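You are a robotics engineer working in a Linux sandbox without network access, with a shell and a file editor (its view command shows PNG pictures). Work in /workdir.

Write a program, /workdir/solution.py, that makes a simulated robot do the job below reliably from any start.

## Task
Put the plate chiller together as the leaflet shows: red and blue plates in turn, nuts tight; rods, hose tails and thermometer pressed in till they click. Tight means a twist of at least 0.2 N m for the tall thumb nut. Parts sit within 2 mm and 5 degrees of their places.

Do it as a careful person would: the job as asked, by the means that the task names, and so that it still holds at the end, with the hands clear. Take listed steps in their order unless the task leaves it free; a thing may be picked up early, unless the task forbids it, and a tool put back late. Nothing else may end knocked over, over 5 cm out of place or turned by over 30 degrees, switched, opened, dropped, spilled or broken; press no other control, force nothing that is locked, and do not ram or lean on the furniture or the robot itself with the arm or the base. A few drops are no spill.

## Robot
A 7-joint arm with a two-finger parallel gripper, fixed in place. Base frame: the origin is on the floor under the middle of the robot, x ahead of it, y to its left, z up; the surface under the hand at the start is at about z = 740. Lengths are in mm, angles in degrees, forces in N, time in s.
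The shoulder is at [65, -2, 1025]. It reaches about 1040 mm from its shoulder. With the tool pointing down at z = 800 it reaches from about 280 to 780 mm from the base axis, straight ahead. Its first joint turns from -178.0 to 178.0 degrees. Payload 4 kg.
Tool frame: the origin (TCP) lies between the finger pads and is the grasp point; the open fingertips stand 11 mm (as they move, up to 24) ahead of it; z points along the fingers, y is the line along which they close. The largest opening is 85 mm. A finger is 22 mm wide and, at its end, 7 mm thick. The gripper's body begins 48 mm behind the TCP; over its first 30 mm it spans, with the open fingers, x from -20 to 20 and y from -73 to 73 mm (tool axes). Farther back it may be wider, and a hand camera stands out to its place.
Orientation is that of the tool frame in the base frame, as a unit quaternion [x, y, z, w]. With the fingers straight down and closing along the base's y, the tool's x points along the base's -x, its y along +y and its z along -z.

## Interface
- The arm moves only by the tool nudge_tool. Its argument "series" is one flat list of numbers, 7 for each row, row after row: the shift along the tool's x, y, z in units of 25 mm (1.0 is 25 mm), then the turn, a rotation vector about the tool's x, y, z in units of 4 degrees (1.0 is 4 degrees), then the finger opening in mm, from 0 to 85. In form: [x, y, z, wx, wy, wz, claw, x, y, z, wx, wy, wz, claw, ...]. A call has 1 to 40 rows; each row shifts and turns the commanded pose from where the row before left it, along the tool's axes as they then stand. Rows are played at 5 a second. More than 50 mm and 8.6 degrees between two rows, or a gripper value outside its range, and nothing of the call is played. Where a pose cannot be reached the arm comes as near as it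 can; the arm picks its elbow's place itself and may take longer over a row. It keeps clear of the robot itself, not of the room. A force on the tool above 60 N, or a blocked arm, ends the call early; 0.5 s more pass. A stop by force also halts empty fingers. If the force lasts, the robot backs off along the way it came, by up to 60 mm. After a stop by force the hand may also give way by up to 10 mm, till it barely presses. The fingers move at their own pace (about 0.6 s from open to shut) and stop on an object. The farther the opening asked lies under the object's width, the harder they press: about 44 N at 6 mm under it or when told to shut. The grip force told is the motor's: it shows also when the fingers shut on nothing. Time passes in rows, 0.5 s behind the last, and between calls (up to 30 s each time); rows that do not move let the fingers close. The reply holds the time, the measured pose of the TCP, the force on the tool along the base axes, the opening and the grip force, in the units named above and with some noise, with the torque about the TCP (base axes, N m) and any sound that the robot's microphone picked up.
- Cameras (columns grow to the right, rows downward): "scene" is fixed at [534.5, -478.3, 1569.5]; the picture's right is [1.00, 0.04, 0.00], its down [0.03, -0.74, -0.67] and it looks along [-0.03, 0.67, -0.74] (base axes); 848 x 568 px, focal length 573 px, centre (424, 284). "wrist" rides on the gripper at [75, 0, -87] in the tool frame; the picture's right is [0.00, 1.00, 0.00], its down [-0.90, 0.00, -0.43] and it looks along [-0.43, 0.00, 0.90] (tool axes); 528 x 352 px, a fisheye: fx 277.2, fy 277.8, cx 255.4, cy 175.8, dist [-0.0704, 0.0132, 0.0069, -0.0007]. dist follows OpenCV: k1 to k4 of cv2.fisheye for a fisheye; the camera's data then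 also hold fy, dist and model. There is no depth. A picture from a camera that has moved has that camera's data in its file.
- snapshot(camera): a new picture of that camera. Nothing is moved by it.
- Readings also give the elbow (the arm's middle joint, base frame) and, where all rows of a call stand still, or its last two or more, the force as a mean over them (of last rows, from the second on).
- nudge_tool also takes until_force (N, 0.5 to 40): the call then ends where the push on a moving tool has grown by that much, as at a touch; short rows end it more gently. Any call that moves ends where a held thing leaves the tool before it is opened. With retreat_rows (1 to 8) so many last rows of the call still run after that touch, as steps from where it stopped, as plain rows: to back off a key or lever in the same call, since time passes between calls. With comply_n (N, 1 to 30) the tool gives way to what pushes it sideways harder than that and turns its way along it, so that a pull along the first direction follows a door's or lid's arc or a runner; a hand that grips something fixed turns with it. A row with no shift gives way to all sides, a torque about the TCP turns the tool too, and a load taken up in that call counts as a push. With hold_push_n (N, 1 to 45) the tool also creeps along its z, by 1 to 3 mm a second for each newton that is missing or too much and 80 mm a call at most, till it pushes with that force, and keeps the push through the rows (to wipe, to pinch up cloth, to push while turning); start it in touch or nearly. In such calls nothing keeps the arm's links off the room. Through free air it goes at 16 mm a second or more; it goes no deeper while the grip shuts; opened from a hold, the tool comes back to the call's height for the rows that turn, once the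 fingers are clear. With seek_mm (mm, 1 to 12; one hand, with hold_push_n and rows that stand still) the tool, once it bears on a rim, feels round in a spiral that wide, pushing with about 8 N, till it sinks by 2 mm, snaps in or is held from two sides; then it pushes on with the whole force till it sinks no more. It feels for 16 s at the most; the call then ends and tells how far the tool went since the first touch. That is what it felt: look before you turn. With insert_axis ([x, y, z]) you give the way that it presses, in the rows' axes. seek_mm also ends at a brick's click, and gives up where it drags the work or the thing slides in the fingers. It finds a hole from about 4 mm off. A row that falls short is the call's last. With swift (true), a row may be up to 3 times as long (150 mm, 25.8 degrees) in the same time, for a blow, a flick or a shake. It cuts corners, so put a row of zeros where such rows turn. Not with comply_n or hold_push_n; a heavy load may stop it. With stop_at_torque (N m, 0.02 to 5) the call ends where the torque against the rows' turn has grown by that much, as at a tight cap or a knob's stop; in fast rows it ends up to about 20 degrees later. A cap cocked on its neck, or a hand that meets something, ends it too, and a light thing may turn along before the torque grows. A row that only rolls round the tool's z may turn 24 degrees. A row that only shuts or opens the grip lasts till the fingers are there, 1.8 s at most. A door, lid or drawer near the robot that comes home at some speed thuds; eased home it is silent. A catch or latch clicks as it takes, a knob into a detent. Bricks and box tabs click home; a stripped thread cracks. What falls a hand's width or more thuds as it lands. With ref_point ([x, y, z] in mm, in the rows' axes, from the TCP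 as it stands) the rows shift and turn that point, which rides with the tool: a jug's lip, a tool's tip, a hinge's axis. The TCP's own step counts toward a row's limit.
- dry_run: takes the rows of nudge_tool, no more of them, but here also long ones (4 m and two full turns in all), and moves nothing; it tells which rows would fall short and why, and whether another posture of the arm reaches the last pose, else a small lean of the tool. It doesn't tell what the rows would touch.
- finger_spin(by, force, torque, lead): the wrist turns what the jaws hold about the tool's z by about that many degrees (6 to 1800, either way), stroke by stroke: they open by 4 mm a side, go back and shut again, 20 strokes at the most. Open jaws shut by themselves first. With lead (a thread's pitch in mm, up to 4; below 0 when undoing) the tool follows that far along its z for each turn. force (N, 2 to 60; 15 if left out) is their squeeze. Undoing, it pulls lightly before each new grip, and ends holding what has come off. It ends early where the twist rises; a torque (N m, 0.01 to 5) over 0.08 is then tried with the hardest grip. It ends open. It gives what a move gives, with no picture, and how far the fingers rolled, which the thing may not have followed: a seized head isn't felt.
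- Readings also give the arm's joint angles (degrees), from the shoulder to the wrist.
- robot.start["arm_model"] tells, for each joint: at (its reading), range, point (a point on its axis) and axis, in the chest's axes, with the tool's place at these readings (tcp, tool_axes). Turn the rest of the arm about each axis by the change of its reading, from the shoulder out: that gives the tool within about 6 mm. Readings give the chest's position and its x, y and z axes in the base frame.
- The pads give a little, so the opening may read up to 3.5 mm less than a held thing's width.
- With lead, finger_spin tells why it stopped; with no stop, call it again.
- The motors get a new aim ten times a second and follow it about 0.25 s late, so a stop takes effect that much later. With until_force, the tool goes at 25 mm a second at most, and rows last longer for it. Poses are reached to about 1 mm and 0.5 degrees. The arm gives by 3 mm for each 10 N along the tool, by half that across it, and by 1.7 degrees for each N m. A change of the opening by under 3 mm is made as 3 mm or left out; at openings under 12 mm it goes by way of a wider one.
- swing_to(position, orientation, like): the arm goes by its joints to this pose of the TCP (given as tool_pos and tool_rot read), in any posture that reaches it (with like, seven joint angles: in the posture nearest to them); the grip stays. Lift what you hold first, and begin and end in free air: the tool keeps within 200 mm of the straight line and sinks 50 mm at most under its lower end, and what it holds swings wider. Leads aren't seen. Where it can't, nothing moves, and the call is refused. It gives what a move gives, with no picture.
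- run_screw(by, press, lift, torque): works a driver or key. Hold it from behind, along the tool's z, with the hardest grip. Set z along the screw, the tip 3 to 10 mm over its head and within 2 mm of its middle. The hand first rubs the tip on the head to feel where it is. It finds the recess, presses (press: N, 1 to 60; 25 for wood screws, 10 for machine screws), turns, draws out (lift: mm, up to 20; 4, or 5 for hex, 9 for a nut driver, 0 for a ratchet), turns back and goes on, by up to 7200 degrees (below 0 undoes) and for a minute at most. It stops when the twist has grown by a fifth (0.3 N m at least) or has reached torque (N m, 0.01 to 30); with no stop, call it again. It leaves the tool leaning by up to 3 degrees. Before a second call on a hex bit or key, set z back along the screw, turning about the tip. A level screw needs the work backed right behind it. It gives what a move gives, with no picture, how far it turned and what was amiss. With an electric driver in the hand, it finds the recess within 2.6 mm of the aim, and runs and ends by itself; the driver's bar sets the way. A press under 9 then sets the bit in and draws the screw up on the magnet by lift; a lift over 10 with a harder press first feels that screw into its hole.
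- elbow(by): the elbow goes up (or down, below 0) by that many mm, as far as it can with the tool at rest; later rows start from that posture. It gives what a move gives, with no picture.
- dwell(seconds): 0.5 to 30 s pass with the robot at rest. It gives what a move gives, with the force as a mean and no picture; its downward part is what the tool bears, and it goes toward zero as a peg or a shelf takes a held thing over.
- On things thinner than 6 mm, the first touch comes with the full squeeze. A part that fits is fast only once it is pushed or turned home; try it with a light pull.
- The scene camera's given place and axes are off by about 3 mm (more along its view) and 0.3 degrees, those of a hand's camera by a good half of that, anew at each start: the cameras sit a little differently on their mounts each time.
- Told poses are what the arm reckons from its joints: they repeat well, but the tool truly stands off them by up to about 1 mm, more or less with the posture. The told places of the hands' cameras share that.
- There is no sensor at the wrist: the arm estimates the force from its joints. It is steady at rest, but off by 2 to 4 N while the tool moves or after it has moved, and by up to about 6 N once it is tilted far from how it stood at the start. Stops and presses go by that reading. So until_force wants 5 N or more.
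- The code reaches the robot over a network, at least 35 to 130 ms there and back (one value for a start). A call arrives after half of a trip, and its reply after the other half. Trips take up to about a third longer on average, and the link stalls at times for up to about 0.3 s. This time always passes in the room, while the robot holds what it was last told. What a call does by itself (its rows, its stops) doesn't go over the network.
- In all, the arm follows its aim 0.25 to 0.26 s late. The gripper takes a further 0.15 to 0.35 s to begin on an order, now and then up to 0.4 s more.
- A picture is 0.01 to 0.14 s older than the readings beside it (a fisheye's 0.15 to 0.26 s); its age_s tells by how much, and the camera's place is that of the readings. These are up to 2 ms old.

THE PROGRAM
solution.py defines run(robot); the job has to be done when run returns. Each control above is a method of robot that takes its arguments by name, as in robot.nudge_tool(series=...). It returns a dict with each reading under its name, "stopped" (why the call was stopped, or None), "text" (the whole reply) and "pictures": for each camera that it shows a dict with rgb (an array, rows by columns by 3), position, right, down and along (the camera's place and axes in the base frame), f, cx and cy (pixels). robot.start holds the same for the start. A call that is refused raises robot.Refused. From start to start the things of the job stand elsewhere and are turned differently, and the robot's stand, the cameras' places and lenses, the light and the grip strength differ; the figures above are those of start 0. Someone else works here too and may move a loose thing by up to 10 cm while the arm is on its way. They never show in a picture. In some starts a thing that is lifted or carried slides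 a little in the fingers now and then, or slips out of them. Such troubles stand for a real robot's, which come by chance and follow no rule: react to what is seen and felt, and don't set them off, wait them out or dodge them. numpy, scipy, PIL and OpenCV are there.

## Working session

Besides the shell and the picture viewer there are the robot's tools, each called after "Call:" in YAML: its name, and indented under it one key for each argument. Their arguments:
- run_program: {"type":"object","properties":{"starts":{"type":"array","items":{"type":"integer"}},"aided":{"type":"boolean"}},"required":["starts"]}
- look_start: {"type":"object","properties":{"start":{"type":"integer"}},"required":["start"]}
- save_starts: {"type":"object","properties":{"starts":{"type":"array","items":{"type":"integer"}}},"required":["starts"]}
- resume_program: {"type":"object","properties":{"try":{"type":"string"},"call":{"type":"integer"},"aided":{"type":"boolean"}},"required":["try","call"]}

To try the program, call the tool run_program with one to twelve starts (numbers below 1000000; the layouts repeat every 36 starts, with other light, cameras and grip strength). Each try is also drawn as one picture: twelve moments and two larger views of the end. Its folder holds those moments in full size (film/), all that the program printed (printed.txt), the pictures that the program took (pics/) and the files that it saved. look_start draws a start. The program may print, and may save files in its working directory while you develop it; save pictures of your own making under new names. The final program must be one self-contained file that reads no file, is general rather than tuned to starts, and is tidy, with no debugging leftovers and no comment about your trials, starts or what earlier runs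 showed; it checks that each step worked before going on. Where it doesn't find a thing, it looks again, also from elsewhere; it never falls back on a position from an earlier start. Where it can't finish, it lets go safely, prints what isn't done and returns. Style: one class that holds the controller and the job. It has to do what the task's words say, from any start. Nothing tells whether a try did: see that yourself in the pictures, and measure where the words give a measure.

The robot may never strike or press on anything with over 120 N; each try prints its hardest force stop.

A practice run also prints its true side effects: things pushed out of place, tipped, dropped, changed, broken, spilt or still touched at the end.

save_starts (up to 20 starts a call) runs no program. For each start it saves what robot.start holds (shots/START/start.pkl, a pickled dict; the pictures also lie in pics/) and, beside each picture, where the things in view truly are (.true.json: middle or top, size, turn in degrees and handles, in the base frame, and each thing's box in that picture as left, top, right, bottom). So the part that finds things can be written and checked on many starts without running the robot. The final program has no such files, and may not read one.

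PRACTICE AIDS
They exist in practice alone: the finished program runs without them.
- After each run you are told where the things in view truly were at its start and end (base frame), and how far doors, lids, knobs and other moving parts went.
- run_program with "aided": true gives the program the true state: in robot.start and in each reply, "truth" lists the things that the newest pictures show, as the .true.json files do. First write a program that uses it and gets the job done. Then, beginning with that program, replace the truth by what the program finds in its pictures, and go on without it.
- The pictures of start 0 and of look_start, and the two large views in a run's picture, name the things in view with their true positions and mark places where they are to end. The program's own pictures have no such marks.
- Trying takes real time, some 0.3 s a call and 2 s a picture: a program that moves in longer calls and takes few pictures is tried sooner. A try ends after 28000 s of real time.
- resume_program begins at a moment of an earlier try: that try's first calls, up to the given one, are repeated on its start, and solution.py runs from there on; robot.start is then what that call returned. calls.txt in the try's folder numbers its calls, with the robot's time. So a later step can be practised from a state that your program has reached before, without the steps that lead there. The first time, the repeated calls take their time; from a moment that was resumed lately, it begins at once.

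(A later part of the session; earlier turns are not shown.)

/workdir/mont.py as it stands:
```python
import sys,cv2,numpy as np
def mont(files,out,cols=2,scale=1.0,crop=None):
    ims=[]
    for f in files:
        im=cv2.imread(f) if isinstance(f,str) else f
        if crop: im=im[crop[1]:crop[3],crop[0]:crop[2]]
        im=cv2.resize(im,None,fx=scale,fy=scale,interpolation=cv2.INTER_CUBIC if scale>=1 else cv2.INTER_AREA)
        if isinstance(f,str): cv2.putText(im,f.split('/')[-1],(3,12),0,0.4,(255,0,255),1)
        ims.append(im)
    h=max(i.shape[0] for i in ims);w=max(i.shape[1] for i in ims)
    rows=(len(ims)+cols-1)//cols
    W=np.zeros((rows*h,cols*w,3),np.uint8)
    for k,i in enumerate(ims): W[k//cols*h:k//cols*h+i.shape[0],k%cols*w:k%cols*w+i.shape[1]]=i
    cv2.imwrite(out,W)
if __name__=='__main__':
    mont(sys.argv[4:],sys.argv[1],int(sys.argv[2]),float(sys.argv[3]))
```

Call:
run_program:
  starts: [148,149,150,151,152,153,154,155,156,157,158,159]

```text
start 148: the program ran to its end; ended at 1823 s after 1158 calls; force stops 1, the hardest at 60 N; side effects: none; picture: runs/026_start148/film.png
truly, at the start (base frame, mm): chiller base middle [515.0, -36.0, 782.0], turned -89.0 degrees; red gasket plate middle [323.0, 308.0, 756.0], turned -103.0 degrees; red gasket plate middle [406.0, 289.0, 756.0], turned -103.0 degrees; red gasket plate middle [490.0, 270.0, 756.0], turned -103.0 degrees; red gasket plate middle [574.0, 251.0, 756.0], turned -103.0 degrees; blue gasket plate middle [323.0, -405.0, 756.0], turned -90.0 degrees; blue gasket plate middle [409.0, -405.0, 756.0], turned -90.0 degrees; blue gasket plate middle [495.0, -406.0, 756.0], turned -90.0 degrees; blue gasket plate middle [581.0, -406.0, 756.0],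 turned -90.0 degrees; black pressure plate middle [337.0, 93.0, 754.0], turned -5.0 degrees; brass guide rod middle [391.0, -113.0, 791.0], turned -92.0 degrees; brass guide rod middle [386.0, -245.0, 791.0], turned -92.0 degrees; tall thumb nut middle [604.0, 60.0, 753.0], turned 13.0 degrees; tall thumb nut middle [515.0, 103.0, 753.0], turned 4.0 degrees; tall thumb nut middle [774.0, -352.0, 753.0], turned 46.0 degrees; tall thumb nut middle [315.0, -21.0, 753.0], turned -17.0 degrees
truly, at the end (base frame, mm): chiller base middle [515.0, -37.0, 782.0], turned -89.0 degrees; red gasket plate middle [515.0, -36.0, 782.0], turned 91.0 degrees; red gasket plate middle [515.0, -36.0, 774.0], turned 91.0 degrees; red gasket plate middle [515.0, -36.0, 765.0], turned 91.0 degrees; red gasket plate middle [515.0, -37.0, 757.0], turned 91.0 degrees; blue gasket plate middle [516.0, -36.0, 786.0], turned -89.0 degrees; blue gasket plate middle [516.0, -36.0, 778.0], turned -89.0 degrees; blue gasket plate middle [516.0, -36.0, 770.0], turned -89.0 degrees; blue gasket plate middle [516.0, -37.0, 761.0], turned -89.0 degrees; black pressure plate middle [516.0, -36.0, 802.0], turned -89.0 degrees; brass guide rod middle [516.0, -121.0, 782.0], turned -89.0 degrees; brass guide rod middle [514.0, 47.0, 782.0], turned -59.0 degrees; tall thumb nut middle [474.0, -81.0, 812.0], turned -120.0 degrees; tall thumb nut middle [473.0, 7.0, 812.0], turned -167.0 degrees; tall thumb nut middle [557.0, 8.0, 812.0], turned -68.0 degrees; tall thumb nut middle [558.0, -80.0, 812.0], turned -127.0 degrees
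Trying again: the red gasket plate slipped out of the fingers.
Trying again: the thermometer does not find its hole.
The plate chiller is put together.

start 149: the program ran to its end; ended at 1979 s after 1228 calls; force stops 1, the hardest at 60 N; side effects: none; picture: runs/026_start149/film.png
truly, at the start (base frame, mm): chiller base middle [599.0, 146.0, 782.0], turned 89.0 degrees; red gasket plate middle [425.0, 410.0, 756.0], turned -83.0 degrees; red gasket plate middle [511.0, 421.0, 756.0], turned -83.0 degrees; red gasket plate middle [596.0, 431.0, 756.0], turned -83.0 degrees; red gasket plate middle [681.0, 442.0, 756.0], turned -83.0 degrees; blue gasket plate middle [469.0, -241.0, 756.0], turned -106.0 degrees; blue gasket plate middle [552.0, -265.0, 756.0], turned -106.0 degrees; blue gasket plate middle [634.0, -289.0, 756.0], turned -106.0 degrees; blue gasket plate middle [717.0, -314.0, 756.0], turned -106.0 degrees; black pressure plate middle [466.0, 196.0, 754.0], turned -93.0 degrees; brass guide rod middle [470.0, 54.0, 791.0], turned -88.0 degrees; brass guide rod middle [474.0, -78.0, 791.0], turned -88.0 degrees; tall thumb nut middle [358.0, 242.0, 753.0], turned 9.0 degrees; tall thumb nut middle [591.0, 306.0, 753.0], turned 172.0 degrees; tall thumb nut middle [617.0, -20.0, 753.0], turned 117.0 degrees; tall thumb nut middle [718.0, 174.0, 753.0], turned 128.0 degrees
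truly, at the end (base frame, mm): chiller base middle [599.0, 146.0, 782.0], turned 89.0 degrees; red gasket plate middle [600.0, 146.0, 774.0], turned -91.0 degrees; red gasket plate middle [599.0, 147.0, 757.0], turned -91.0 degrees; red gasket plate middle [600.0, 147.0, 765.0], turned -91.0 degrees; blue gasket plate middle [599.0, 147.0, 786.0], turned 89.0 degrees; blue gasket plate middle [599.0, 146.0, 778.0], turned 89.0 degrees; blue gasket plate middle [600.0, 147.0, 770.0], turned 89.0 degrees; blue gasket plate middle [599.0, 145.0, 761.0], turned 89.0 degrees; black pressure plate middle [600.0, 146.0, 802.0], turned -91.0 degrees; brass guide rod middle [598.0, 62.0, 782.0], turned -80.0 degrees; brass guide rod middle [601.0, 230.0, 782.0], turned -60.0 degrees; tall thumb nut middle [641.0, 101.0, 812.0], turned -160.0 degrees; tall thumb nut middle [557.0, 103.0, 812.0], turned 7.0 degrees; tall thumb nut middle [558.0, 191.0, 812.0], turned 22.0 degrees; tall thumb nut middle [642.0, 189.0, 812.0], turned -44.0 degrees; red hose tail middle [587.0, 210.0, 824.0], turned 108.0 degrees
Trying again: the fingers met something beside the blue hose tail.
Trying again: the thermometer did not click.
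The plate chiller is put together.

start 150: the program ran to its end; ended at 1911 s after 1184 calls; force stops 1, the hardest at 60 N; side effects: none; picture: runs/026_start150/film.png
truly, at the start (base frame, mm): chiller base middle [485.0, 397.0, 782.0], turned -48.0 degrees; red gasket plate middle [155.0, 609.0, 756.0], turned -55.0 degrees; red gasket plate middle [225.0, 658.0, 756.0], turned -55.0 degrees; red gasket plate middle [296.0, 707.0, 756.0], turned -55.0 degrees; red gasket plate middle [367.0, 756.0, 756.0], turned -55.0 degrees; blue gasket plate middle [652.0, -36.0, 756.0], turned -22.0 degrees; blue gasket plate middle [684.0, 44.0, 756.0], turned -22.0 degrees; blue gasket plate middle [717.0, 123.0, 756.0], turned -22.0 degrees; blue gasket plate middle [750.0, 203.0, 756.0], turned -22.0 degrees; black pressure plate middle [286.0, 336.0, 754.0], turned -45.0 degrees; brass guide rod middle [403.0, 211.0, 791.0], turned -39.0 degrees; brass guide rod middle [506.0, 127.0, 791.0], turned -39.0 degrees; tall thumb nut middle [420.0, 534.0, 753.0], turned -173.0 degrees; tall thumb nut middle [621.0, 319.0, 753.0], turned -171.0 degrees; tall thumb nut middle [483.0, 248.0, 753.0], turned 38.0 degrees; tall thumb nut middle [616.0, 410.0, 753.0], turned 164.0 degrees
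truly, at the end (base frame, mm): chiller base middle [485.0, 397.0, 782.0], turned -48.0 degrees; red gasket plate middle [485.0, 397.0, 757.0], turned -48.0 degrees; red gasket plate middle [484.0, 397.0, 765.0], turned -48.0 degrees; red gasket plate middle [485.0, 398.0, 774.0], turned -48.0 degrees; blue gasket plate middle [484.0, 398.0, 786.0], turned 132.0 degrees; blue gasket plate middle [484.0, 398.0, 770.0], turned 132.0 degrees; black pressure plate middle [485.0, 399.0, 802.0], turned -48.0 degrees; brass guide rod middle [542.0, 335.0, 782.0], turned -38.0 degrees; brass guide rod middle [429.0, 460.0, 782.0], turned -8.0 degrees; tall thumb nut middle [425.0, 402.0, 812.0], turned 48.0 degrees; tall thumb nut middle [484.0, 337.0, 812.0], turned 62.0 degrees; tall thumb nut middle [546.0, 393.0, 812.0], turned -64.0 degrees; tall thumb nut middle [487.0, 458.0, 812.0], turned 33.0 degrees; red hose tail middle [431.0, 436.0, 824.0], turned 165.0 degrees; blue hose tail middle [517.0, 342.0, 824.0], turned 40.0 degrees; blue hose tail middle [453.0, 456.0, 824.0], turned -89.0 degrees
Trying again: the red gasket plate is not where it was.
Trying again: the red hose tail is not where it was.
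The plate chiller is put together.

start 151: the program ran to its end; ended at 2217 s after 1267 calls; force stops 0; side effects: none; picture: runs/026_start151/film.png
truly, at the start (base frame, mm): chiller base middle [509.0, 354.0, 782.0], turned -45.0 degrees; red gasket plate middle [128.0, 467.0, 756.0], turned -53.0 degrees; red gasket plate middle [196.0, 519.0, 756.0], turned -53.0 degrees; red gasket plate middle [265.0, 571.0, 756.0], turned -53.0 degrees; red gasket plate middle [333.0, 623.0, 756.0], turned -53.0 degrees; blue gasket plate middle [637.0, 26.0, 756.0], turned -44.0 degrees; blue gasket plate middle [697.0, 88.0, 756.0], turned -44.0 degrees; blue gasket plate middle [757.0, 149.0, 756.0], turned -44.0 degrees; blue gasket plate middle [817.0, 211.0, 756.0], turned -44.0 degrees; black pressure plate middle [327.0, 310.0, 754.0], turned -41.0 degrees; brass guide rod middle [450.0, 210.0, 791.0], turned -47.0 degrees; brass guide rod middle [541.0, 114.0, 791.0], turned -47.0 degrees; tall thumb nut middle [401.0, 509.0, 753.0], turned 61.0 degrees; tall thumb nut middle [507.0, 482.0, 753.0], turned -159.0 degrees; tall thumb nut middle [371.0, 127.0, 753.0], turned -27.0 degrees; tall thumb nut middle [610.0, 415.0, 753.0], turned 58.0 degrees
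truly, at the end (base frame, mm): chiller base middle [509.0, 354.0, 782.0], turned -45.0 degrees; red gasket plate middle [509.0, 355.0, 782.0], turned 135.0 degrees; red gasket plate middle [509.0, 353.0, 774.0], turned 135.0 degrees; red gasket plate middle [509.0, 353.0, 765.0], turned 135.0 degrees; red gasket plate middle [509.0, 354.0, 757.0], turned 135.0 degrees; blue gasket plate middle [509.0, 354.0, 786.0], turned 135.0 degrees; blue gasket plate middle [510.0, 354.0, 778.0], turned 135.0 degrees; blue gasket plate middle [509.0, 354.0, 761.0], turned -45.0 degrees; blue gasket plate middle [509.0, 354.0, 770.0], turned -45.0 degrees; black pressure plate middle [510.0, 355.0, 802.0], turned 135.0 degrees; brass guide rod middle [569.0, 295.0, 782.0], turned -45.0 degrees; brass guide rod middle [450.0, 413.0, 782.0], turned -15.0 degrees; tall thumb nut middle [449.0, 355.0, 812.0], turned -48.0 degrees; tall thumb nut middle [508.0, 415.0, 812.0], turned -153.0 degrees; tall thumb nut middle [570.0, 353.0, 812.0], turned -110.0 degrees; tall thumb nut middle [511.0, 293.0, 812.0], turned -51.0 degrees
Trying again: the blue gasket plate is not where it was.
Trying again: the blue gasket plate is not where it was.
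Trying again: the thumb nut is not where it was.
Trying again: the blue hose tail is not where it was.
The plate chiller is put together.

start 152: the program ran to its end; ended at 1342 s after 674 calls; force stops 0; side effects: none; picture: runs/026_start152/film.png
truly, at the start (base frame, mm): chiller base middle [571.0, 0.0, 782.0], turned -91.0 degrees; red gasket plate middle [404.0, 330.0, 756.0], turned -90.0 degrees; red gasket plate middle [490.0, 329.0, 756.0], turned -90.0 degrees; red gasket plate middle [576.0, 329.0, 756.0], turned -90.0 degrees; red gasket plate middle [662.0, 328.0, 756.0], turned -90.0 degrees; blue gasket plate middle [469.0, -347.0, 756.0], turned -91.0 degrees; blue gasket plate middle [555.0, -348.0, 756.0], turned -91.0 degrees; blue gasket plate middle [641.0, -350.0, 756.0], turned -91.0 degrees; blue gasket plate middle [727.0, -352.0, 756.0], turned -91.0 degrees; black pressure plate middle [441.0, 103.0, 754.0], turned -91.0 degrees; brass guide rod middle [468.0, -62.0, 791.0], turned -90.0 degrees; brass guide rod middle [468.0, -194.0, 791.0], turned -90.0 degrees; tall thumb nut middle [729.0, 280.0, 753.0], turned -82.0 degrees; tall thumb nut middle [710.0, -22.0, 753.0], turned 39.0 degrees; tall thumb nut middle [618.0, -222.0, 753.0], turned -146.0 degrees; tall thumb nut middle [589.0, -156.0, 753.0], turned -11.0 degrees
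truly, at the end (base frame, mm): chiller base middle [571.0, 0.0, 782.0], turned -91.0 degrees; red gasket plate middle [571.0, 0.0, 782.0], turned -91.0 degrees; red gasket plate middle [570.0, 1.0, 774.0], turned -91.0 degrees; red gasket plate middle [571.0, -1.0, 765.0], turned -91.0 degrees; red gasket plate middle [571.0, 0.0, 757.0], turned -91.0 degrees; blue gasket plate middle [570.0, 0.0, 786.0], turned 89.0 degrees; blue gasket plate middle [571.0, 0.0, 778.0], turned 89.0 degrees; blue gasket plate middle [571.0, 0.0, 761.0], turned 89.0 degrees; blue gasket plate middle [571.0, 0.0, 770.0], turned 89.0 degrees; black pressure plate middle [571.0, 0.0, 803.0], turned -91.0 degrees; brass guide rod middle [569.0, -84.0, 782.0], turned -81.0 degrees; brass guide rod middle [572.0, 84.0, 782.0], turned -51.0 degrees; tall thumb nut middle [831.0, 259.0, 751.0], turned -63.0 degrees; tall thumb nut middle [528.0, -43.0, 813.0], turned -58.0 degrees; tall thumb nut middle [530.0, 45.0, 813.0], turned 170.0 degrees; tall thumb nut middle [612.0, -45.0, 813.0], turned -28.0 degrees
Trying again: the thumb nut is not where it was.
Trying again: there is no way to grip the thumb nut.
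Trying again: there is no way to grip the thumb nut.
Trying again: there is no way to grip the thumb nut.
Trying again: there is no way to grip the thumb nut.
Trying again: there is no way to grip the thumb nut.
Trying again: there is no way to grip the thumb nut.
Trying again: there is no way to grip the thumb nut.
Trying again: there is no way to grip the thumb nut.
Trying again: there is no way to grip the thumb nut.
Trying again: there is no way to grip the thumb nut.
Stopped: there is no way to grip the thumb nut. Not done: thumb nuts, hose tails, thermometer

start 153: the program ran to its end; ended at 1745 s after 1146 calls; force stops 0; side effects: none; picture: runs/026_start153/film.png
truly, at the start (base frame, mm): chiller base middle [564.0, 256.0, 782.0], turned 49.0 degrees; red gasket plate middle [197.0, 331.0, 756.0], turned -41.0 degrees; red gasket plate middle [254.0, 395.0, 756.0], turned -41.0 degrees; red gasket plate middle [311.0, 460.0, 756.0], turned -41.0 degrees; red gasket plate middle [368.0, 525.0, 756.0], turned -41.0 degrees; blue gasket plate middle [669.0, -161.0, 756.0], turned -29.0 degrees; blue gasket plate middle [711.0, -86.0, 756.0], turned -29.0 degrees; blue gasket plate middle [753.0, -10.0, 756.0], turned -29.0 degrees; blue gasket plate middle [794.0, 65.0, 756.0], turned -29.0 degrees; black pressure plate middle [370.0, 195.0, 754.0], turned -45.0 degrees; brass guide rod middle [481.0, 111.0, 791.0], turned -45.0 degrees; brass guide rod middle [574.0, 17.0, 791.0], turned -45.0 degrees; tall thumb nut middle [246.0, 195.0, 753.0], turned -104.0 degrees; tall thumb nut middle [419.0, 334.0, 753.0], turned 126.0 degrees; tall thumb nut middle [878.0, 181.0, 753.0], turned 26.0 degrees; tall thumb nut middle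 [676.0, 167.0, 753.0], turned 75.0 degrees
truly, at the end (base frame, mm): chiller base middle [565.0, 256.0, 782.0], turned 49.0 degrees; red gasket plate middle [565.0, 256.0, 782.0], turned -131.0 degrees; red gasket plate middle [565.0, 255.0, 774.0], turned -131.0 degrees; red gasket plate middle [565.0, 256.0, 765.0], turned -131.0 degrees; red gasket plate middle [565.0, 255.0, 757.0], turned -131.0 degrees; blue gasket plate middle [565.0, 256.0, 786.0], turned 49.0 degrees; blue gasket plate middle [565.0, 256.0, 778.0], turned 49.0 degrees; blue gasket plate middle [565.0, 256.0, 761.0], turned 49.0 degrees; blue gasket plate middle [565.0, 256.0, 770.0], turned 49.0 degrees; black pressure plate middle [565.0, 256.0, 802.0], turned 49.0 degrees; brass guide rod middle [510.0, 192.0, 782.0], turned -51.0 degrees; brass guide rod middle [620.0, 319.0, 782.0], turned -11.0 degrees; tall thumb nut middle [567.0, 195.0, 812.0], turned 97.0 degrees; tall thumb nut middle [562.0, 316.0, 812.0], turned -14.0 degrees; tall thumb nut middle [625.0, 261.0, 812.0], turned -11.0 degrees; tall thumb nut middle [504.0, 250.0, 812.0], turned 35.0 degrees
Trying again: the red gasket plate slipped out of the fingers.
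The plate chiller is put together.

start 154: the program ran to its end; ended at 1317 s after 665 calls; force stops 0; side effects: none; picture: runs/026_start154/film.png
truly, at the start (base frame, mm): chiller base middle [393.0, 526.0, 782.0], turned 154.0 degrees; red gasket plate middle [82.0, 568.0, 756.0], turned -51.0 degrees; red gasket plate middle [149.0, 623.0, 756.0], turned -51.0 degrees; red gasket plate middle [216.0, 677.0, 756.0], turned -51.0 degrees; red gasket plate middle [282.0, 731.0, 756.0], turned -51.0 degrees; blue gasket plate middle [580.0, 82.0, 756.0], turned -49.0 degrees; blue gasket plate middle [644.0, 139.0, 756.0], turned -49.0 degrees; blue gasket plate middle [709.0, 196.0, 756.0], turned -49.0 degrees; blue gasket plate middle [773.0, 253.0, 756.0], turned -49.0 degrees; black pressure plate middle [286.0, 407.0, 754.0], turned -45.0 degrees; brass guide rod middle [449.0, 337.0, 791.0], turned -40.0 degrees; brass guide rod middle [549.0, 252.0, 791.0], turned -40.0 degrees; tall thumb nut middle [518.0, 430.0, 753.0], turned 130.0 degrees; tall thumb nut middle [479.0, 780.0, 753.0], turned -122.0 degrees; tall thumb nut middle [669.0, 333.0, 753.0], turned 127.0 degrees; tall thumb nut middle [596.0, 431.0, 753.0], turned -46.0 degrees
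truly, at the end (base frame, mm): chiller base middle [393.0, 526.0, 782.0], turned 154.0 degrees; red gasket plate middle [393.0, 525.0, 782.0], turned 154.0 degrees; red gasket plate middle [393.0, 527.0, 774.0], turned 154.0 degrees; red gasket plate middle [392.0, 526.0, 757.0], turned 154.0 degrees; red gasket plate middle [394.0, 526.0, 765.0], turned 154.0 degrees; blue gasket plate middle [394.0, 526.0, 786.0], turned -26.0 degrees; blue gasket plate middle [393.0, 527.0, 778.0], turned -26.0 degrees; blue gasket plate middle [393.0, 526.0, 761.0], turned -26.0 degrees; blue gasket plate middle [394.0, 526.0, 770.0], turned -26.0 degrees; black pressure plate middle [393.0, 527.0, 803.0], turned 154.0 degrees; brass guide rod middle [469.0, 490.0, 782.0], turned -26.0 degrees; brass guide rod middle [318.0, 563.0, 782.0], turned -6.0 degrees; tall thumb nut middle [451.0, 545.0, 813.0], turned 108.0 degrees; tall thumb nut middle [479.0, 780.0, 753.0], turned -122.0 degrees; tall thumb nut middle [414.0, 469.0, 813.0], turned 66.0 degrees; tall thumb nut middle [335.0, 508.0, 813.0], turned -82.0 degrees
Trying again: there is no way to grip the thumb nut.
Trying again: there is no way to grip the thumb nut.
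Trying again: there is no way to grip the thumb nut.
Trying again: there is no way to grip the thumb nut.
Trying again: there is no way to grip the thumb nut.
Trying again: there is no way to grip the thumb nut.
Trying again: there is no way to grip the thumb nut.
Trying again: there is no way to grip the thumb nut.
Trying again: there is no way to grip the thumb nut.
Trying again: there is no way to grip the thumb nut.
Trying again: there is no way to grip the thumb nut.
Stopped: there is no way to grip the thumb nut. Not done: thumb nuts, hose tails, thermometer

start 155: the program ran to its end; ended at 1601 s after 1072 calls; force stops 0; side effects: none; picture: runs/026_start155/film.png
truly, at the start (base frame, mm): chiller base middle [550.0, -81.0, 782.0], turned -93.0 degrees; red gasket plate middle [408.0, 233.0, 756.0], turned -92.0 degrees; red gasket plate middle [494.0, 230.0, 756.0], turned -92.0 degrees; red gasket plate middle [580.0, 226.0, 756.0], turned -92.0 degrees; red gasket plate middle [666.0, 223.0, 756.0], turned -92.0 degrees; blue gasket plate middle [379.0, -442.0, 756.0], turned -90.0 degrees; blue gasket plate middle [465.0, -442.0, 756.0], turned -90.0 degrees; blue gasket plate middle [551.0, -442.0, 756.0], turned -90.0 degrees; blue gasket plate middle [637.0, -441.0, 756.0], turned -90.0 degrees; black pressure plate middle [393.0, -6.0, 754.0], turned -91.0 degrees; brass guide rod middle [418.0, -162.0, 791.0], turned -90.0 degrees; brass guide rod middle [418.0, -294.0, 791.0], turned -90.0 degrees; tall thumb nut middle [300.0, -62.0, 753.0], turned 57.0 degrees; tall thumb nut middle [673.0, 67.0, 753.0], turned -97.0 degrees; tall thumb nut middle [616.0, -269.0, 753.0], turned 113.0 degrees; tall thumb nut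 middle [664.0, -79.0, 753.0], turned -45.0 degrees
truly, at the end (base frame, mm): chiller base middle [550.0, -81.0, 782.0], turned -93.0 degrees; red gasket plate middle [550.0, -81.0, 782.0], turned 87.0 degrees; red gasket plate middle [550.0, -80.0, 774.0], turned 87.0 degrees; red gasket plate middle [551.0, -81.0, 765.0], turned 87.0 degrees; red gasket plate middle [550.0, -80.0, 757.0], turned 87.0 degrees; blue gasket plate middle [550.0, -81.0, 786.0], turned -93.0 degrees; blue gasket plate middle [550.0, -80.0, 778.0], turned -93.0 degrees; blue gasket plate middle [551.0, -82.0, 770.0], turned -93.0 degrees; blue gasket plate middle [550.0, -82.0, 761.0], turned -93.0 degrees; black pressure plate middle [550.0, -80.0, 802.0], turned 87.0 degrees; brass guide rod middle [545.0, -165.0, 782.0], turned -83.0 degrees; tall thumb nut middle [589.0, -127.0, 812.0], turned -50.0 degrees; tall thumb nut middle [506.0, -123.0, 812.0], turned 145.0 degrees; tall thumb nut middle [594.0, -39.0, 812.0], turned 2.0 degrees; tall thumb nut middle [510.0, -35.0, 812.0], turned -129.0 degrees; red hose tail middle [561.0, -145.0, 824.0], turned -63.0 degrees
The plate chiller is put together.

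start 156: the program ran to its end; ended at 1737 s after 1106 calls; force stops 0; side effects: none; picture: runs/026_start156/film.png
truly, at the start (base frame, mm): chiller base middle [474.0, 318.0, 782.0], turned -45.0 degrees; red gasket plate middle [109.0, 449.0, 756.0], turned -38.0 degrees; red gasket plate middle [162.0, 517.0, 756.0], turned -38.0 degrees; red gasket plate middle [214.0, 585.0, 756.0], turned -38.0 degrees; red gasket plate middle [267.0, 653.0, 756.0], turned -38.0 degrees; blue gasket plate middle [600.0, -54.0, 756.0], turned -41.0 degrees; blue gasket plate middle [657.0, 11.0, 756.0], turned -41.0 degrees; blue gasket plate middle [713.0, 75.0, 756.0], turned -41.0 degrees; blue gasket plate middle [770.0, 140.0, 756.0], turned -41.0 degrees; black pressure plate middle [286.0, 265.0, 754.0], turned -45.0 degrees; brass guide rod middle [410.0, 181.0, 791.0], turned -45.0 degrees; brass guide rod middle [503.0, 88.0, 791.0], turned -45.0 degrees; tall thumb nut middle [354.0, 518.0, 753.0], turned 168.0 degrees; tall thumb nut middle [113.0, 313.0, 753.0], turned 54.0 degrees; tall thumb nut middle [837.0, 264.0, 753.0], turned -90.0 degrees; tall thumb nut middle [631.0, 266.0, 753.0], turned 33.0 degrees
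truly, at the end (base frame, mm): chiller base middle [474.0, 318.0, 782.0], turned -45.0 degrees; red gasket plate middle [474.0, 319.0, 782.0], turned 135.0 degrees; red gasket plate middle [474.0, 318.0, 774.0], turned 135.0 degrees; red gasket plate middle [474.0, 318.0, 765.0], turned 135.0 degrees; red gasket plate middle [474.0, 318.0, 757.0], turned 135.0 degrees; blue gasket plate middle [473.0, 319.0, 786.0], turned -45.0 degrees; blue gasket plate middle [474.0, 318.0, 778.0], turned -45.0 degrees; blue gasket plate middle [474.0, 318.0, 770.0], turned -45.0 degrees; blue gasket plate middle [474.0, 318.0, 761.0], turned -45.0 degrees; black pressure plate middle [474.0, 319.0, 802.0], turned 135.0 degrees; brass guide rod middle [533.0, 259.0, 782.0], turned -45.0 degrees; brass guide rod middle [414.0, 377.0, 782.0], turned -15.0 degrees; tall thumb nut middle [413.0, 319.0, 812.0], turned 61.0 degrees; tall thumb nut middle [535.0, 317.0, 812.0], turned -84.0 degrees; tall thumb nut middle [472.0, 379.0, 812.0], turned 170.0 degrees; tall thumb nut middle [476.0, 257.0, 812.0], turned -86.0 degrees
The plate chiller is put together.

start 157: the program ran to its end; ended at 2800 s after 1481 calls; force stops 0; side effects: none; picture: runs/026_start157/film.png
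truly, at the start (base frame, mm): chiller base middle [535.0, 273.0, 782.0], turned -17.0 degrees; red gasket plate middle [174.0, 373.0, 756.0], turned -45.0 degrees; red gasket plate middle [234.0, 434.0, 756.0], turned -45.0 degrees; red gasket plate middle [295.0, 495.0, 756.0], turned -45.0 degrees; red gasket plate middle [356.0, 555.0, 756.0], turned -45.0 degrees; blue gasket plate middle [667.0, -87.0, 756.0], turned -53.0 degrees; blue gasket plate middle [735.0, -35.0, 756.0], turned -53.0 degrees; blue gasket plate middle [803.0, 17.0, 756.0], turned -53.0 degrees; blue gasket plate middle [871.0, 70.0, 756.0], turned -53.0 degrees; black pressure plate middle [355.0, 196.0, 754.0], turned -45.0 degrees; brass guide rod middle [465.0, 110.0, 791.0], turned -49.0 degrees; brass guide rod middle [552.0, 11.0, 791.0], turned -49.0 degrees; tall thumb nut middle [316.0, 105.0, 753.0], turned -168.0 degrees; tall thumb nut middle [457.0, 422.0, 753.0], turned -127.0 degrees; tall thumb nut middle [738.0, 141.0, 753.0], turned -60.0 degrees; tall thumb nut middle [692.0, 188.0, 753.0], turned 54.0 degrees
truly, at the end (base frame, mm): chiller base middle [535.0, 273.0, 782.0], turned -17.0 degrees; red gasket plate middle [536.0, 273.0, 774.0], turned 162.0 degrees; red gasket plate middle [536.0, 274.0, 765.0], turned 163.0 degrees; red gasket plate middle [536.0, 273.0, 757.0], turned 162.0 degrees; blue gasket plate middle [536.0, 274.0, 761.0], turned -18.0 degrees; blue gasket plate middle [536.0, 274.0, 770.0], turned -18.0 degrees; blue gasket plate middle [535.0, 274.0, 778.0], turned -17.0 degrees; black pressure plate middle [535.0, 275.0, 802.0], turned -18.0 degrees; brass guide rod middle [615.0, 248.0, 782.0], turned -38.0 degrees; brass guide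 rod middle [455.0, 299.0, 782.0], turned -17.0 degrees; tall thumb nut middle [590.0, 300.0, 812.0], turned 141.0 degrees; tall thumb nut middle [481.0, 247.0, 812.0], turned 170.0 degrees; tall thumb nut middle [506.0, 327.0, 812.0], turned -150.0 degrees; tall thumb nut middle [565.0, 220.0, 812.0], turned -38.0 degrees; red hose tail middle [470.0, 280.0, 824.0], turned 164.0 degrees; blue hose tail middle [592.0, 241.0, 824.0], turned 179.0 degrees
Trying again: the blue gasket plate is not where it was.
Trying again: the blue hose tail is not where it was.
Trying again: the thermometer slipped out of the fingers.
Trying again: a thermometer is not to be seen.
Trying again: a thermometer is not to be seen.
Trying again: a thermometer is not to be seen.
Trying again: a thermometer is not to be seen.
Trying again: a thermometer is not to be seen.
Trying again: a thermometer is not to be seen.
Trying again: a thermometer is not to be seen.
Trying again: a thermometer is not to be seen.
Trying again: a thermometer is not to be seen.
Trying again: a thermometer is not to be seen.
Stopped: a thermometer is not to be seen. Not done: thermometer

start 158: the program ran to its end; ended at 1721 s after 1116 calls; force stops 0; side effects: none; picture: runs/026_start158/film.png
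truly, at the start (base frame, mm): chiller base middle [560.0, 240.0, 782.0], turned -90.0 degrees; red gasket plate middle [344.0, 570.0, 756.0], turned -87.0 degrees; red gasket plate middle [430.0, 575.0, 756.0], turned -87.0 degrees; red gasket plate middle [516.0, 579.0, 756.0], turned -87.0 degrees; red gasket plate middle [602.0, 583.0, 756.0], turned -87.0 degrees; blue gasket plate middle [449.0, -116.0, 756.0], turned -103.0 degrees; blue gasket plate middle [533.0, -135.0, 756.0], turned -103.0 degrees; blue gasket plate middle [617.0, -154.0, 756.0], turned -103.0 degrees; blue gasket plate middle [700.0, -174.0, 756.0], turned -103.0 degrees; black pressure plate middle [362.0, 339.0, 754.0], turned -90.0 degrees; brass guide rod middle [418.0, 188.0, 791.0], turned -90.0 degrees; brass guide rod middle [418.0, 56.0, 791.0], turned -90.0 degrees; tall thumb nut middle [528.0, 447.0, 753.0], turned 51.0 degrees; tall thumb nut middle [586.0, 397.0, 753.0], turned -149.0 degrees; tall thumb nut middle [646.0, 238.0, 753.0], turned 2.0 degrees; tall thumb nut middle [560.0, 47.0, 753.0], turned -172.0 degrees
truly, at the end (base frame, mm): chiller base middle [560.0, 240.0, 782.0], turned -90.0 degrees; red gasket plate middle [561.0, 240.0, 782.0], turned -90.0 degrees; red gasket plate middle [560.0, 241.0, 765.0], turned -90.0 degrees; red gasket plate middle [560.0, 240.0, 757.0], turned -90.0 degrees; red gasket plate middle [560.0, 240.0, 774.0], turned -91.0 degrees; blue gasket plate middle [560.0, 241.0, 786.0], turned 90.0 degrees; blue gasket plate middle [560.0, 241.0, 778.0], turned 90.0 degrees; blue gasket plate middle [560.0, 241.0, 770.0], turned 90.0 degrees; blue gasket plate middle [560.0, 241.0, 761.0], turned 90.0 degrees; black pressure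 plate middle [561.0, 241.0, 802.0], turned -90.0 degrees; brass guide rod middle [560.0, 324.0, 782.0], turned -80.0 degrees; brass guide rod middle [560.0, 156.0, 782.0], turned -90.0 degrees; tall thumb nut middle [518.0, 196.0, 812.0], turned -123.0 degrees; tall thumb nut middle [602.0, 284.0, 812.0], turned 42.0 degrees; tall thumb nut middle [518.0, 284.0, 812.0], turned -166.0 degrees; tall thumb nut middle [602.0, 196.0, 812.0], turned 67.0 degrees
The plate chiller is put together.

start 159: the program ran to its end; ended at 1765 s after 1133 calls; force stops 1, the hardest at 60 N; side effects: none; picture: runs/026_start159/film.png
truly, at the start (base frame, mm): chiller base middle [551.0, -88.0, 782.0], turned -82.0 degrees; red gasket plate middle [304.0, 176.0, 756.0], turned -93.0 degrees; red gasket plate middle [390.0, 172.0, 756.0], turned -93.0 degrees; red gasket plate middle [475.0, 168.0, 756.0], turned -93.0 degrees; red gasket plate middle [561.0, 164.0, 756.0], turned -93.0 degrees; blue gasket plate middle [309.0, -514.0, 756.0], turned -96.0 degrees; blue gasket plate middle [395.0, -523.0, 756.0], turned -96.0 degrees; blue gasket plate middle [481.0, -531.0, 756.0], turned -96.0 degrees; blue gasket plate middle [566.0, -540.0, 756.0], turned -96.0 degrees; black pressure plate middle [282.0, -56.0, 754.0], turned 105.0 degrees; brass guide rod middle [357.0, -244.0, 791.0], turned -99.0 degrees; brass guide rod middle [337.0, -375.0, 791.0], turned -99.0 degrees; tall thumb nut middle [445.0, -57.0, 753.0], turned 85.0 degrees; tall thumb nut middle [604.0, -228.0, 753.0], turned -43.0 degrees; tall thumb nut middle [448.0, -140.0, 753.0], turned -48.0 degrees; tall thumb nut middle [500.0, -267.0, 753.0], turned -84.0 degrees
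truly, at the end (base frame, mm): chiller base middle [551.0, -88.0, 782.0], turned -82.0 degrees; red gasket plate middle [551.0, -88.0, 782.0], turned 98.0 degrees; red gasket plate middle [552.0, -89.0, 774.0], turned 99.0 degrees; red gasket plate middle [551.0, -88.0, 765.0], turned 98.0 degrees; red gasket plate middle [551.0, -89.0, 757.0], turned 99.0 degrees; blue gasket plate middle [551.0, -88.0, 786.0], turned -82.0 degrees; blue gasket plate middle [551.0, -88.0, 778.0], turned -82.0 degrees; blue gasket plate middle [552.0, -88.0, 761.0], turned -82.0 degrees; blue gasket plate middle [552.0, -88.0, 770.0], turned -82.0 degrees; black pressure plate middle [552.0, -87.0, 802.0], turned 98.0 degrees; brass guide rod middle [563.0, -171.0, 782.0], turned -72.0 degrees; brass guide rod middle [539.0, -5.0, 782.0], turned -42.0 degrees; tall thumb nut middle [599.0, -126.0, 812.0], turned 7.0 degrees; tall thumb nut middle [587.0, -39.0, 812.0], turned -137.0 degrees; tall thumb nut middle [503.0, -51.0, 812.0], turned -116.0 degrees; tall thumb nut middle [516.0, -138.0, 812.0], turned 177.0 degrees
Trying again: the red gasket plate slipped out of the fingers.
Trying again: the red hose tail is not where it was.
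The plate chiller is put together.
```

```bash
cd /workdir; ls runs/026_start157 runs/026_start152; ls runs/026_start157/pics | wc -l; cat dev/off.py; cat dev/devwrap.py
```

```text
runs/026_start152:
calls.txt
film
film.png
pics
printed.txt
solution.py

runs/026_start157:
calls.txt
film
film.png
pics
printed.txt
solution.py
416
"""offline helpers"""
import sys,pickle,time; sys.path.insert(0,'/workdir'); sys.path.insert(0,'/workdir/dev')
from chiller import *
from mont import mont
np.set_printoptions(precision=1,suppress=True,linewidth=200)
RUNS=['012_start0','012_start1','012_start2','012_start5','012_start9','012_start13','012_start15','012_start21','012_start23','012_start29','012_start31']
def job(run):
    V,st=pickle.load(open(f'/workdir/runs/{run}/shots.pkl','rb'))
    j=ChillerAssembly.__new__(ChillerAssembly)
    try: ChillerAssembly.__init__(j,SimpleNamespace(start=st))
    except Exception as e: print('init',e)
    W=[]
    for v in V:
        w=j.develop(v,v['tool_pos'],v['tool_axes'],v['opening']);w.rgb=v['rgb'];w.tag=v.get('tag');w.truth=v.get('truth');w.opening=v['opening'];W.append(w)
    return j,W,st
def overlay(j,view,parts,scale=2,crop=None,mask=False,covering=()):
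    im=cv2.resize(view.rgb[...,::-1],None,fx=scale,fy=scale,interpolation=cv2.INTER_CUBIC)
    if mask:
        m=cv2.resize(view.free,None,fx=scale,fy=scale,interpolation=cv2.INTER_NEAREST);c,_=cv2.findContours(m,cv2.RETR_LIST,cv2.CHAIN_APPROX_NONE);cv2.drawContours(im,c,-1,(255,255,0),1)
    for p in parts:
        if p.kind=='rack': continue
        loc,ac,fo,cl=j.measure_lines(p,view,2,covering);of=fo-(project(view,j.mount,loc@p.axes.T+p.pos)*ac).sum(1)
        for q,o,c in zip((project(view,j.mount,loc@p.axes.T+p.pos)+.5)*scale-.5,of,cl):
            cv2.circle(im,tuple(np.int32(np.round(q*4))),4,(0,255,255) if abs(o)<.9 and c>.5 else (255,0,255),-1,shift=2)
    if crop is not None:
        u=(project(view,j.mount,crop[0][None])[0]+.5)*scale
        im=cv2.getRectSubPix(im,crop[1],(float(u[0]),float(u[1])))
    return im
NAMES={'chiller base':'base','red gasket plate':'plate','blue gasket plate':'plate','black pressure plate':'cover','brass guide rod':'rod','tall thumb nut':'nut'}
def from_truth(t):
    k=NAMES[t['name']];return resting(k,t['centre'],yawed(t['yaw']),t['foot_top_z'][0],t['name'].split()[0] if k=='plate' else None)
def load(run):
    f=open(f'/workdir/runs/{run}/shots.pk','rb');st=pickle.load(f);S=[]
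    while 1:
        try: S.append(pickle.load(f))
        except Exception: break
    return st,S
def at(st,S,n):
    """job as it stood when picture n was taken, and the view"""
    import copy
    j=ChillerAssembly(SimpleNamespace(start=st));j.__dict__.update(copy.deepcopy(S[n]['state']));[vars(p).setdefault(k,0) for p in j.parts for k in('misses','screwed','searches','stays')];[vars(p).setdefault('set_downs',[]) for p in j.parts];j.table_axis=None if j.table_outline is None else unit(max(np.diff(cv2.boxPoints(cv2.minAreaRect(np.float32(j.table_outline))),axis=0),key=np.linalg.norm));j.parts+=[thing('foot',p.pos,yawed(heading(p.axes[:,0]))) for p in j.parts[:1] if not any(q.kind=='foot' for q in j.parts)];return j,(view(j,S[n]) if 'rgb' in S[n] else None)
def view(j,p):
    q=dict(p,rgb=cv2.imdecode(p['rgb'],1));s=p['state'];v=j.develop(q,s['pos'],s['axes'],s['opening']);v.rgb=q['rgb'];v.n=p['n'];return v
def show(run,ns,out='/workdir/v/a.png',cols=3,scale=1,marks=True):
    st,S=load(run);ims=[]
    for n in ns:
        j,v=at(st,S,n);im=overlay(j,v,j.parts if marks else [],scale,covering=[]);cv2.putText(im,'%s #%d %.0f'%(run,n,S[n]['clock']),(3,14),0,.5,(255,0,255),2);ims.append(im)
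    if out: mont(ims,out,cols)
    return ims
def plan(j,size=430,window=None,marks=()):
    w=j.table_window() if window is None else window;s=size/max(w[2]-w[0],w[3]-w[1])
    im=np.full((size,size,3),255,np.uint8);P=lambda p:np.int32(np.stack([(p[...,0]-w[0])*s,size-(p[...,1]-w[1])*s],-1))
    cv2.polylines(im,[P(j.table_outline)],True,(0,160,0),1)
    for r in (236,728): cv2.circle(im,tuple(int(v) for v in P(j.shoulder)),int(r*s),(200,200,200),1)
    for p in j.parts:
        c={'red':(0,0,220),'blue':(220,0,0)}.get(p.colour,(60,60,60))
        for q in pieces(p.kind): cv2.polylines(im,[cv2.convexHull(P(q@p.axes.T+p.pos))],True,c,1)
    for m in marks: cv2.circle(im,tuple(int(v) for v in P(m)),int(35*s),(255,0,255),1)
    return im
def layouts():
    for run,(st,parts,outl) in pickle.load(open('/workdir/dev/layouts.pk','rb')).items():
        j=ChillerAssembly(SimpleNamespace(start=st));j.parts=parts;j.table_outline=outl;[vars(p).setdefault(k,v) for p in parts for k,v in vars(thing('x',0,0)).items()];j.table_axis=unit(max(np.diff(cv2.boxPoints(cv2.minAreaRect(np.float32(outl))),axis=0),key=np.linalg.norm))
        for k in('base','block','cover'): setattr(j,k,next(p for p in parts if p.kind==k))
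        yield run,j
import glob,os,copy
def surveys(pattern='01[4-9]_*'):
    return [os.path.basename(os.path.dirname(f)) for f in sorted(glob.glob(f'/workdir/runs/{pattern}/shots.pk'))]
def after_survey(run):
    """job with leaflet, cover and mount as after calibration, and the ten views"""
    st,S=load(run)
    k=next(i for i,s in enumerate(S) if np.any(s['state']['mount']))
    j,_=at(st,S,k);V=[view(j,S[i]) for i in range(k)]
    full=at(st,S,next(i for i,s in enumerate(S) if s['state']['base'] is not None and any(p.kind=='rack' for p in s['state']['parts'])))[0]
    j.parts=[p for p in j.parts if p.kind in('leaflet','cover')];j.base=j.block=None
    return j,V,full
"""development wrapper: logs calls and keeps pictures"""
import sys,pickle,time,traceback
from copy import deepcopy
from chiller import *
np.set_printoptions(precision=1,suppress=True,linewidth=250)
def pose(p): return '%s %s y%.1f t%.1f m%.2f'%(name_of(p.kind,p.colour),p.pos,heading(p.axes[:,0]),angle_between(p.axes[:,2],UP),p.match)
class Dev(ChillerAssembly):
    def __init__(s,robot):
        s.L=open('log.txt','w',buffering=1);s.S=open('shots.pk','wb');s.n=0;s.depth=0;s.t0=time.process_time();s.w0=time.time();s.pending=None
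        pickle.dump({k:v for k,v in robot.start.items()},s.S)
        super().__init__(robot)
    def log(s,*a): print('%6.1f'%s.reply['clock'],' '*s.depth,*a,file=s.L)
    def state(s): return deepcopy({k:v for k,v in s.__dict__.items() if k in('parts','base','block','cover','held','held_at','held_axes','first_hold','seat','mount','table_outline','table_axis','table_colour','table_sector','aim','aim_axes','claw','pos','axes','opening','joints')})
    def read(s,r):
        super().read(r)
        x=[l[:110] for l in r.get('text','').split('\n') if l.startswith(('heard','stopped','the tool went')) or 'short' in l]
        x=[l.split(';')[0].replace('the force on the tool changed by as much as was asked','touch') for l in x]
        if x: s.log('   >',s.pos,'F',r['ft_force'],'g',s.opening,x)
    tw=''
    def fit(s,part,*a,**k):
        s.lastfit=part;return super().fit(part,*a,**k)
    def roll(s,a,**k):
        r=super().roll(a,**k);s.tw+=' %s%.2f'%('' if a==24 else '(%.0f)'%a,s.reply['moment'][2])+('/%.1f'%s.opening if a==24 else '');return r
    def jaws(s,o):
        super().jaws(o)
        if o==0 and not s.tw: s.log('shut %.1f'%s.opening)
        if o==34 and s.tw: s.log('twist',s.tw,'| %.2f'%s.reply['moment'][2],s.pos,'j',np.round(s.joints[[2,6]]));s.tw=''
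    def develop(s,pic,pos,axes,opening):
        v=super().develop(pic,pos,axes,opening);v.n=s.n
        ok,buf=cv2.imencode('.png',pic['rgb'])
        pickle.dump(dict(pic,rgb=buf,n=s.n,state=s.state(),clock=s.reply['clock']),s.S);s.S.flush();s.n+=1
        return v
def wrapm(name,after=None,before=None):
    f=getattr(ChillerAssembly,name,None)
    if f is None: return
    def g(s,*a,**k):
        if before: s.log(name,before(s,*a,**k))
        s.depth+=1
        try: r=f(s,*a,**k)
        except RuntimeError as e:
            if not getattr(e,'logged',0): s.log('!!',name,e,s.pos,s.joints);e.logged=1
            raise
        except Exception as e:
            if not getattr(e,'logged',0): s.log('!! BUG',traceback.format_exc());print('BUG',name,repr(e));e.logged=1
            raise
        finally: s.depth-=1
        if after: s.log(name+':',after(s,r,*a,**k))
        return r
    setattr(Dev,name,g)
wrapm('survey',lambda s,r:'mount %s cpu %.0f\n'%(s.mount.round(2).tolist(),time.process_time()-s.t0)+'\n'.join('      '+pose(p) for p in s.parts))
wrapm('install',lambda s,r,*a:'done cpu %.0f wall %.0f'%(time.process_time()-s.t0,time.time()-s.w0),lambda s,k,c,*a:(k,c))
wrapm('travel',lambda s,r,p,*a,**k:'%s e%s j%s'%(s.pos,s.pos-p,np.round(s.joints[[2,4,6]])))
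wrapm('swing',lambda s,r,*a,**k:'%s'%s.joints)
wrapm('feel',lambda s,r,p,*a,**k:'short %.1f at %s e%s %s'%(r,s.pos,s.pos-p,a))
wrapm('press',lambda s,r,f,*a,**k:'%s %s F%s clicked %s'%(f,s.pos,s.reply['ft_force'],s.clicked))
wrapm('confirm',lambda s,r,p,v,*a:'#%d %s %s'%(v.n,r,pose(p)))
wrapm('search',lambda s,r,p:'#%d %s'%(s.n-1,pose(p)),lambda s,p:pose(p))
wrapm('take',lambda s,r,p,g:'open %.1f F%.0f at %s'%(s.opening,s.reply['gripper_force'],s.held_at),lambda s,p,g:'%s lean %.0f open %.0f cost %.1f'%(pose(p),angle_between(g.axes[:,2],-UP),g.opening,g.cost))
wrapm('sight_hold',lambda s,r,v:'#%d at %s m%.2f tilt %.1f'%(v.n,s.held_at,s.held.match,angle_between(s.held_axes[:,2],-UP)))
wrapm('check_seat',lambda s,r,p:'%s d%s %s'%(r,s.lastfit.pos-p.pos,pose(s.lastfit)))
wrapm('sight_cover',lambda s,r:'%s | %s'%(pose(s.base),pose(s.cover)))
wrapm('feel_hold',lambda s,r,p:'at %s'%s.held_at)
wrapm('press_home',lambda s,r,p:'clicked %s'%s.clicked)
wrapm('plan_turn',lambda s,r,p,*a,**k:'None '+pose(p) if r is None else 'to %s lean %.0f width %.0f cpu %.0f'%(r[1],angle_between(r[2][:,2],-UP),r[0].width,time.process_time()-s.t0))
wrapm('slide',lambda s,r,p,*a:pose(p),lambda s,p,w,l:'%s by %.0f'%(pose(p),l))
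wrapm('tighten',lambda s,r,n,*a:'%s %.0f %s j%s'%(r,n.screwed,n.pos,np.round(s.joints[[2,6]])))
wrapm('find_chiller',lambda s,r,*a:pose(r))
wrapm('line_up',lambda s,r,h,p,e:'miss %s'%(point_of(h,*p)-s.held.pos))
wrapm('turn_over',lambda s,r:'%s'%s.pos);wrapm('put_aside',lambda s,r:'%s'%s.pos)
for n in ('set_down','move','fetch','push_in','stack_plate','lay_cover','set_nut','sight_chiller','look_at','send','run_down','let_go','fit_nuts','fit_tails'): wrapm(n)
def guard(j,f):
    try: f()
    except Exception: traceback.print_exc(file=j.L);traceback.print_exc(limit=-2,file=sys.stdout)
    j.log('END cpu %.0f'%(time.process_time()-j.t0));pickle.dump(dict(n=-1,state=j.state()),j.S);j.S.close();j.L.close()
wrapm('find_anywhere',lambda s,r,p,v,*w:'%s views %s cpu %.0f'%(' | '.join(pose(x)+' s%.2f'%x.score for x in r[:2]),[x.n for x in v],time.process_time()-s.t0))
class Drop(Dev):
    """lets parts fall on purpose, to practise finding them again"""
    P={'rod':.2,'plate':.04,'cover':.2,'nut':.35,'tail':.12,'thermometer':.35}
    armed=False;rng=None;dropped=()
    def travel(s,*a,**k):
        if s.rng is None: s.rng=np.random.default_rng(int(s.robot.start['pictures']['scene']['rgb'].sum())+s.SEED)
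        s.armed=s.held is not None and not any(s.held is p for p in s.dropped) and s.rng.random()<s.P.get(s.held.kind,0)
        try: return super().travel(*a,**k)
        finally: s.armed=False
    SEED=0
    def send(s,rows,**o):
        if s.armed and len(rows)>5:
            s.armed=False;s.dropped+=(s.held,)
            n=min(len(rows),36);k=int(n*s.rng.uniform(.7 if s.rng.random()<.5 else .1,1))
            s.log('DROP',pose(s.held),'row',k,'of',len(rows))
            rows=[list(r) for r in rows[:k+4]]+[[0]*7]*2
            for r in rows[max(k-2,0):]: r[6]=min(85,s.opening+16)
            s.read(s.robot.nudge_tool(series=[float(v) for r in rows for v in r]))
            lost,s.held=s.held,None;lost.seen=False
            s.jaws(0);s.aim,s.aim_axes=s.pos,s.axes
            raise RuntimeError(f'the {name_of(lost.kind, lost.colour)} was let fall')
        return super().send(rows,**o)
    def attempt(s,step,tries=3): return super().attempt(step,min(tries,7))
    def tighten(s,nut): return True
    def run_down(s,nut): pass
    def install(s,kind,colour,put):
        try: return super().install(kind,colour,put)
        except RuntimeError as e:
            s.log('!! GIVEN UP',kind,e);print('GIVEN UP',kind,e)
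            s.let_go()
            bad=[p for p in s.parts if p.kind==kind and not p.fixed and colour in (None,p.colour)]
            bad.sort(key=lambda p:not any(p is q for q in s.dropped))
            s.parts=[p for p in s.parts if p is not bad[0]]
            if kind in('tail','cover','plate'): raise
class Plates(Drop):
    """practises plates that lie on the table, upside down or fallen"""
    P={'rod':0,'plate':0,'cover':0}
    prefer=None
    def loose(s,kind,colour):
        parts=super().loose(kind,colour)
        first=[p for p in parts if p is s.prefer or any(p is q for q in s.dropped)]
        return first or parts
    def fit_plates(s):
        try:
            s.attempt(lambda:s.fetch('plate','red'));p=s.prefer=s.held
            s.put_aside();s.confirm(p,s.look_at(p.pos))
            if int(s.robot.start['pictures']['scene']['rgb'].sum())%3:
                s.log('FLIP');p.kind='back';p.stays=True
                s.turn_round(p)
        except RuntimeError as e:
            s.log('!! PREP',e);s.back_off()
        for level in range(5):
            s.P=dict(s.P,plate=.7 if level else 0)
            s.install('plate',('red','blue')[level%2],lambda:s.stack_plate(level))
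        raise RuntimeError('enough')
class Rods(Dev):
    """practises a rod that is taken the wrong way round, and the thermometer on the pressure plate where it lies"""
    loose_cover=False
    def attempt(s,step,tries=3): return super().attempt(step,min(tries,5))
    def sight_chiller(s,view):
        return s.confirm(s.cover,view) if s.loose_cover else super().sight_chiller(view)
    def loose(s,kind,colour):
        parts=super().loose(kind,colour)
        return [p for p in parts if p is s.prefer] or parts
    prefer=None
    def fit_rods(s):
        try:
            s.attempt(lambda:s.fetch('rod',None));p=s.prefer=s.held
            s.put_aside()
            if not p.seen or not s.confirm(p,s.look_at(centre(p))): s.search(p)
            s.log('FLIP',pose(p));swap_ends(p)
        except RuntimeError as e:
            s.log('!! PREP',e);s.back_off()
        super().fit_rods()
        s.loose_cover=True
        if not s.confirm(s.cover,s.look_at(s.cover.pos)): s.search(s.cover)
        s.fit_thermometer()
        raise RuntimeError('enough')
```

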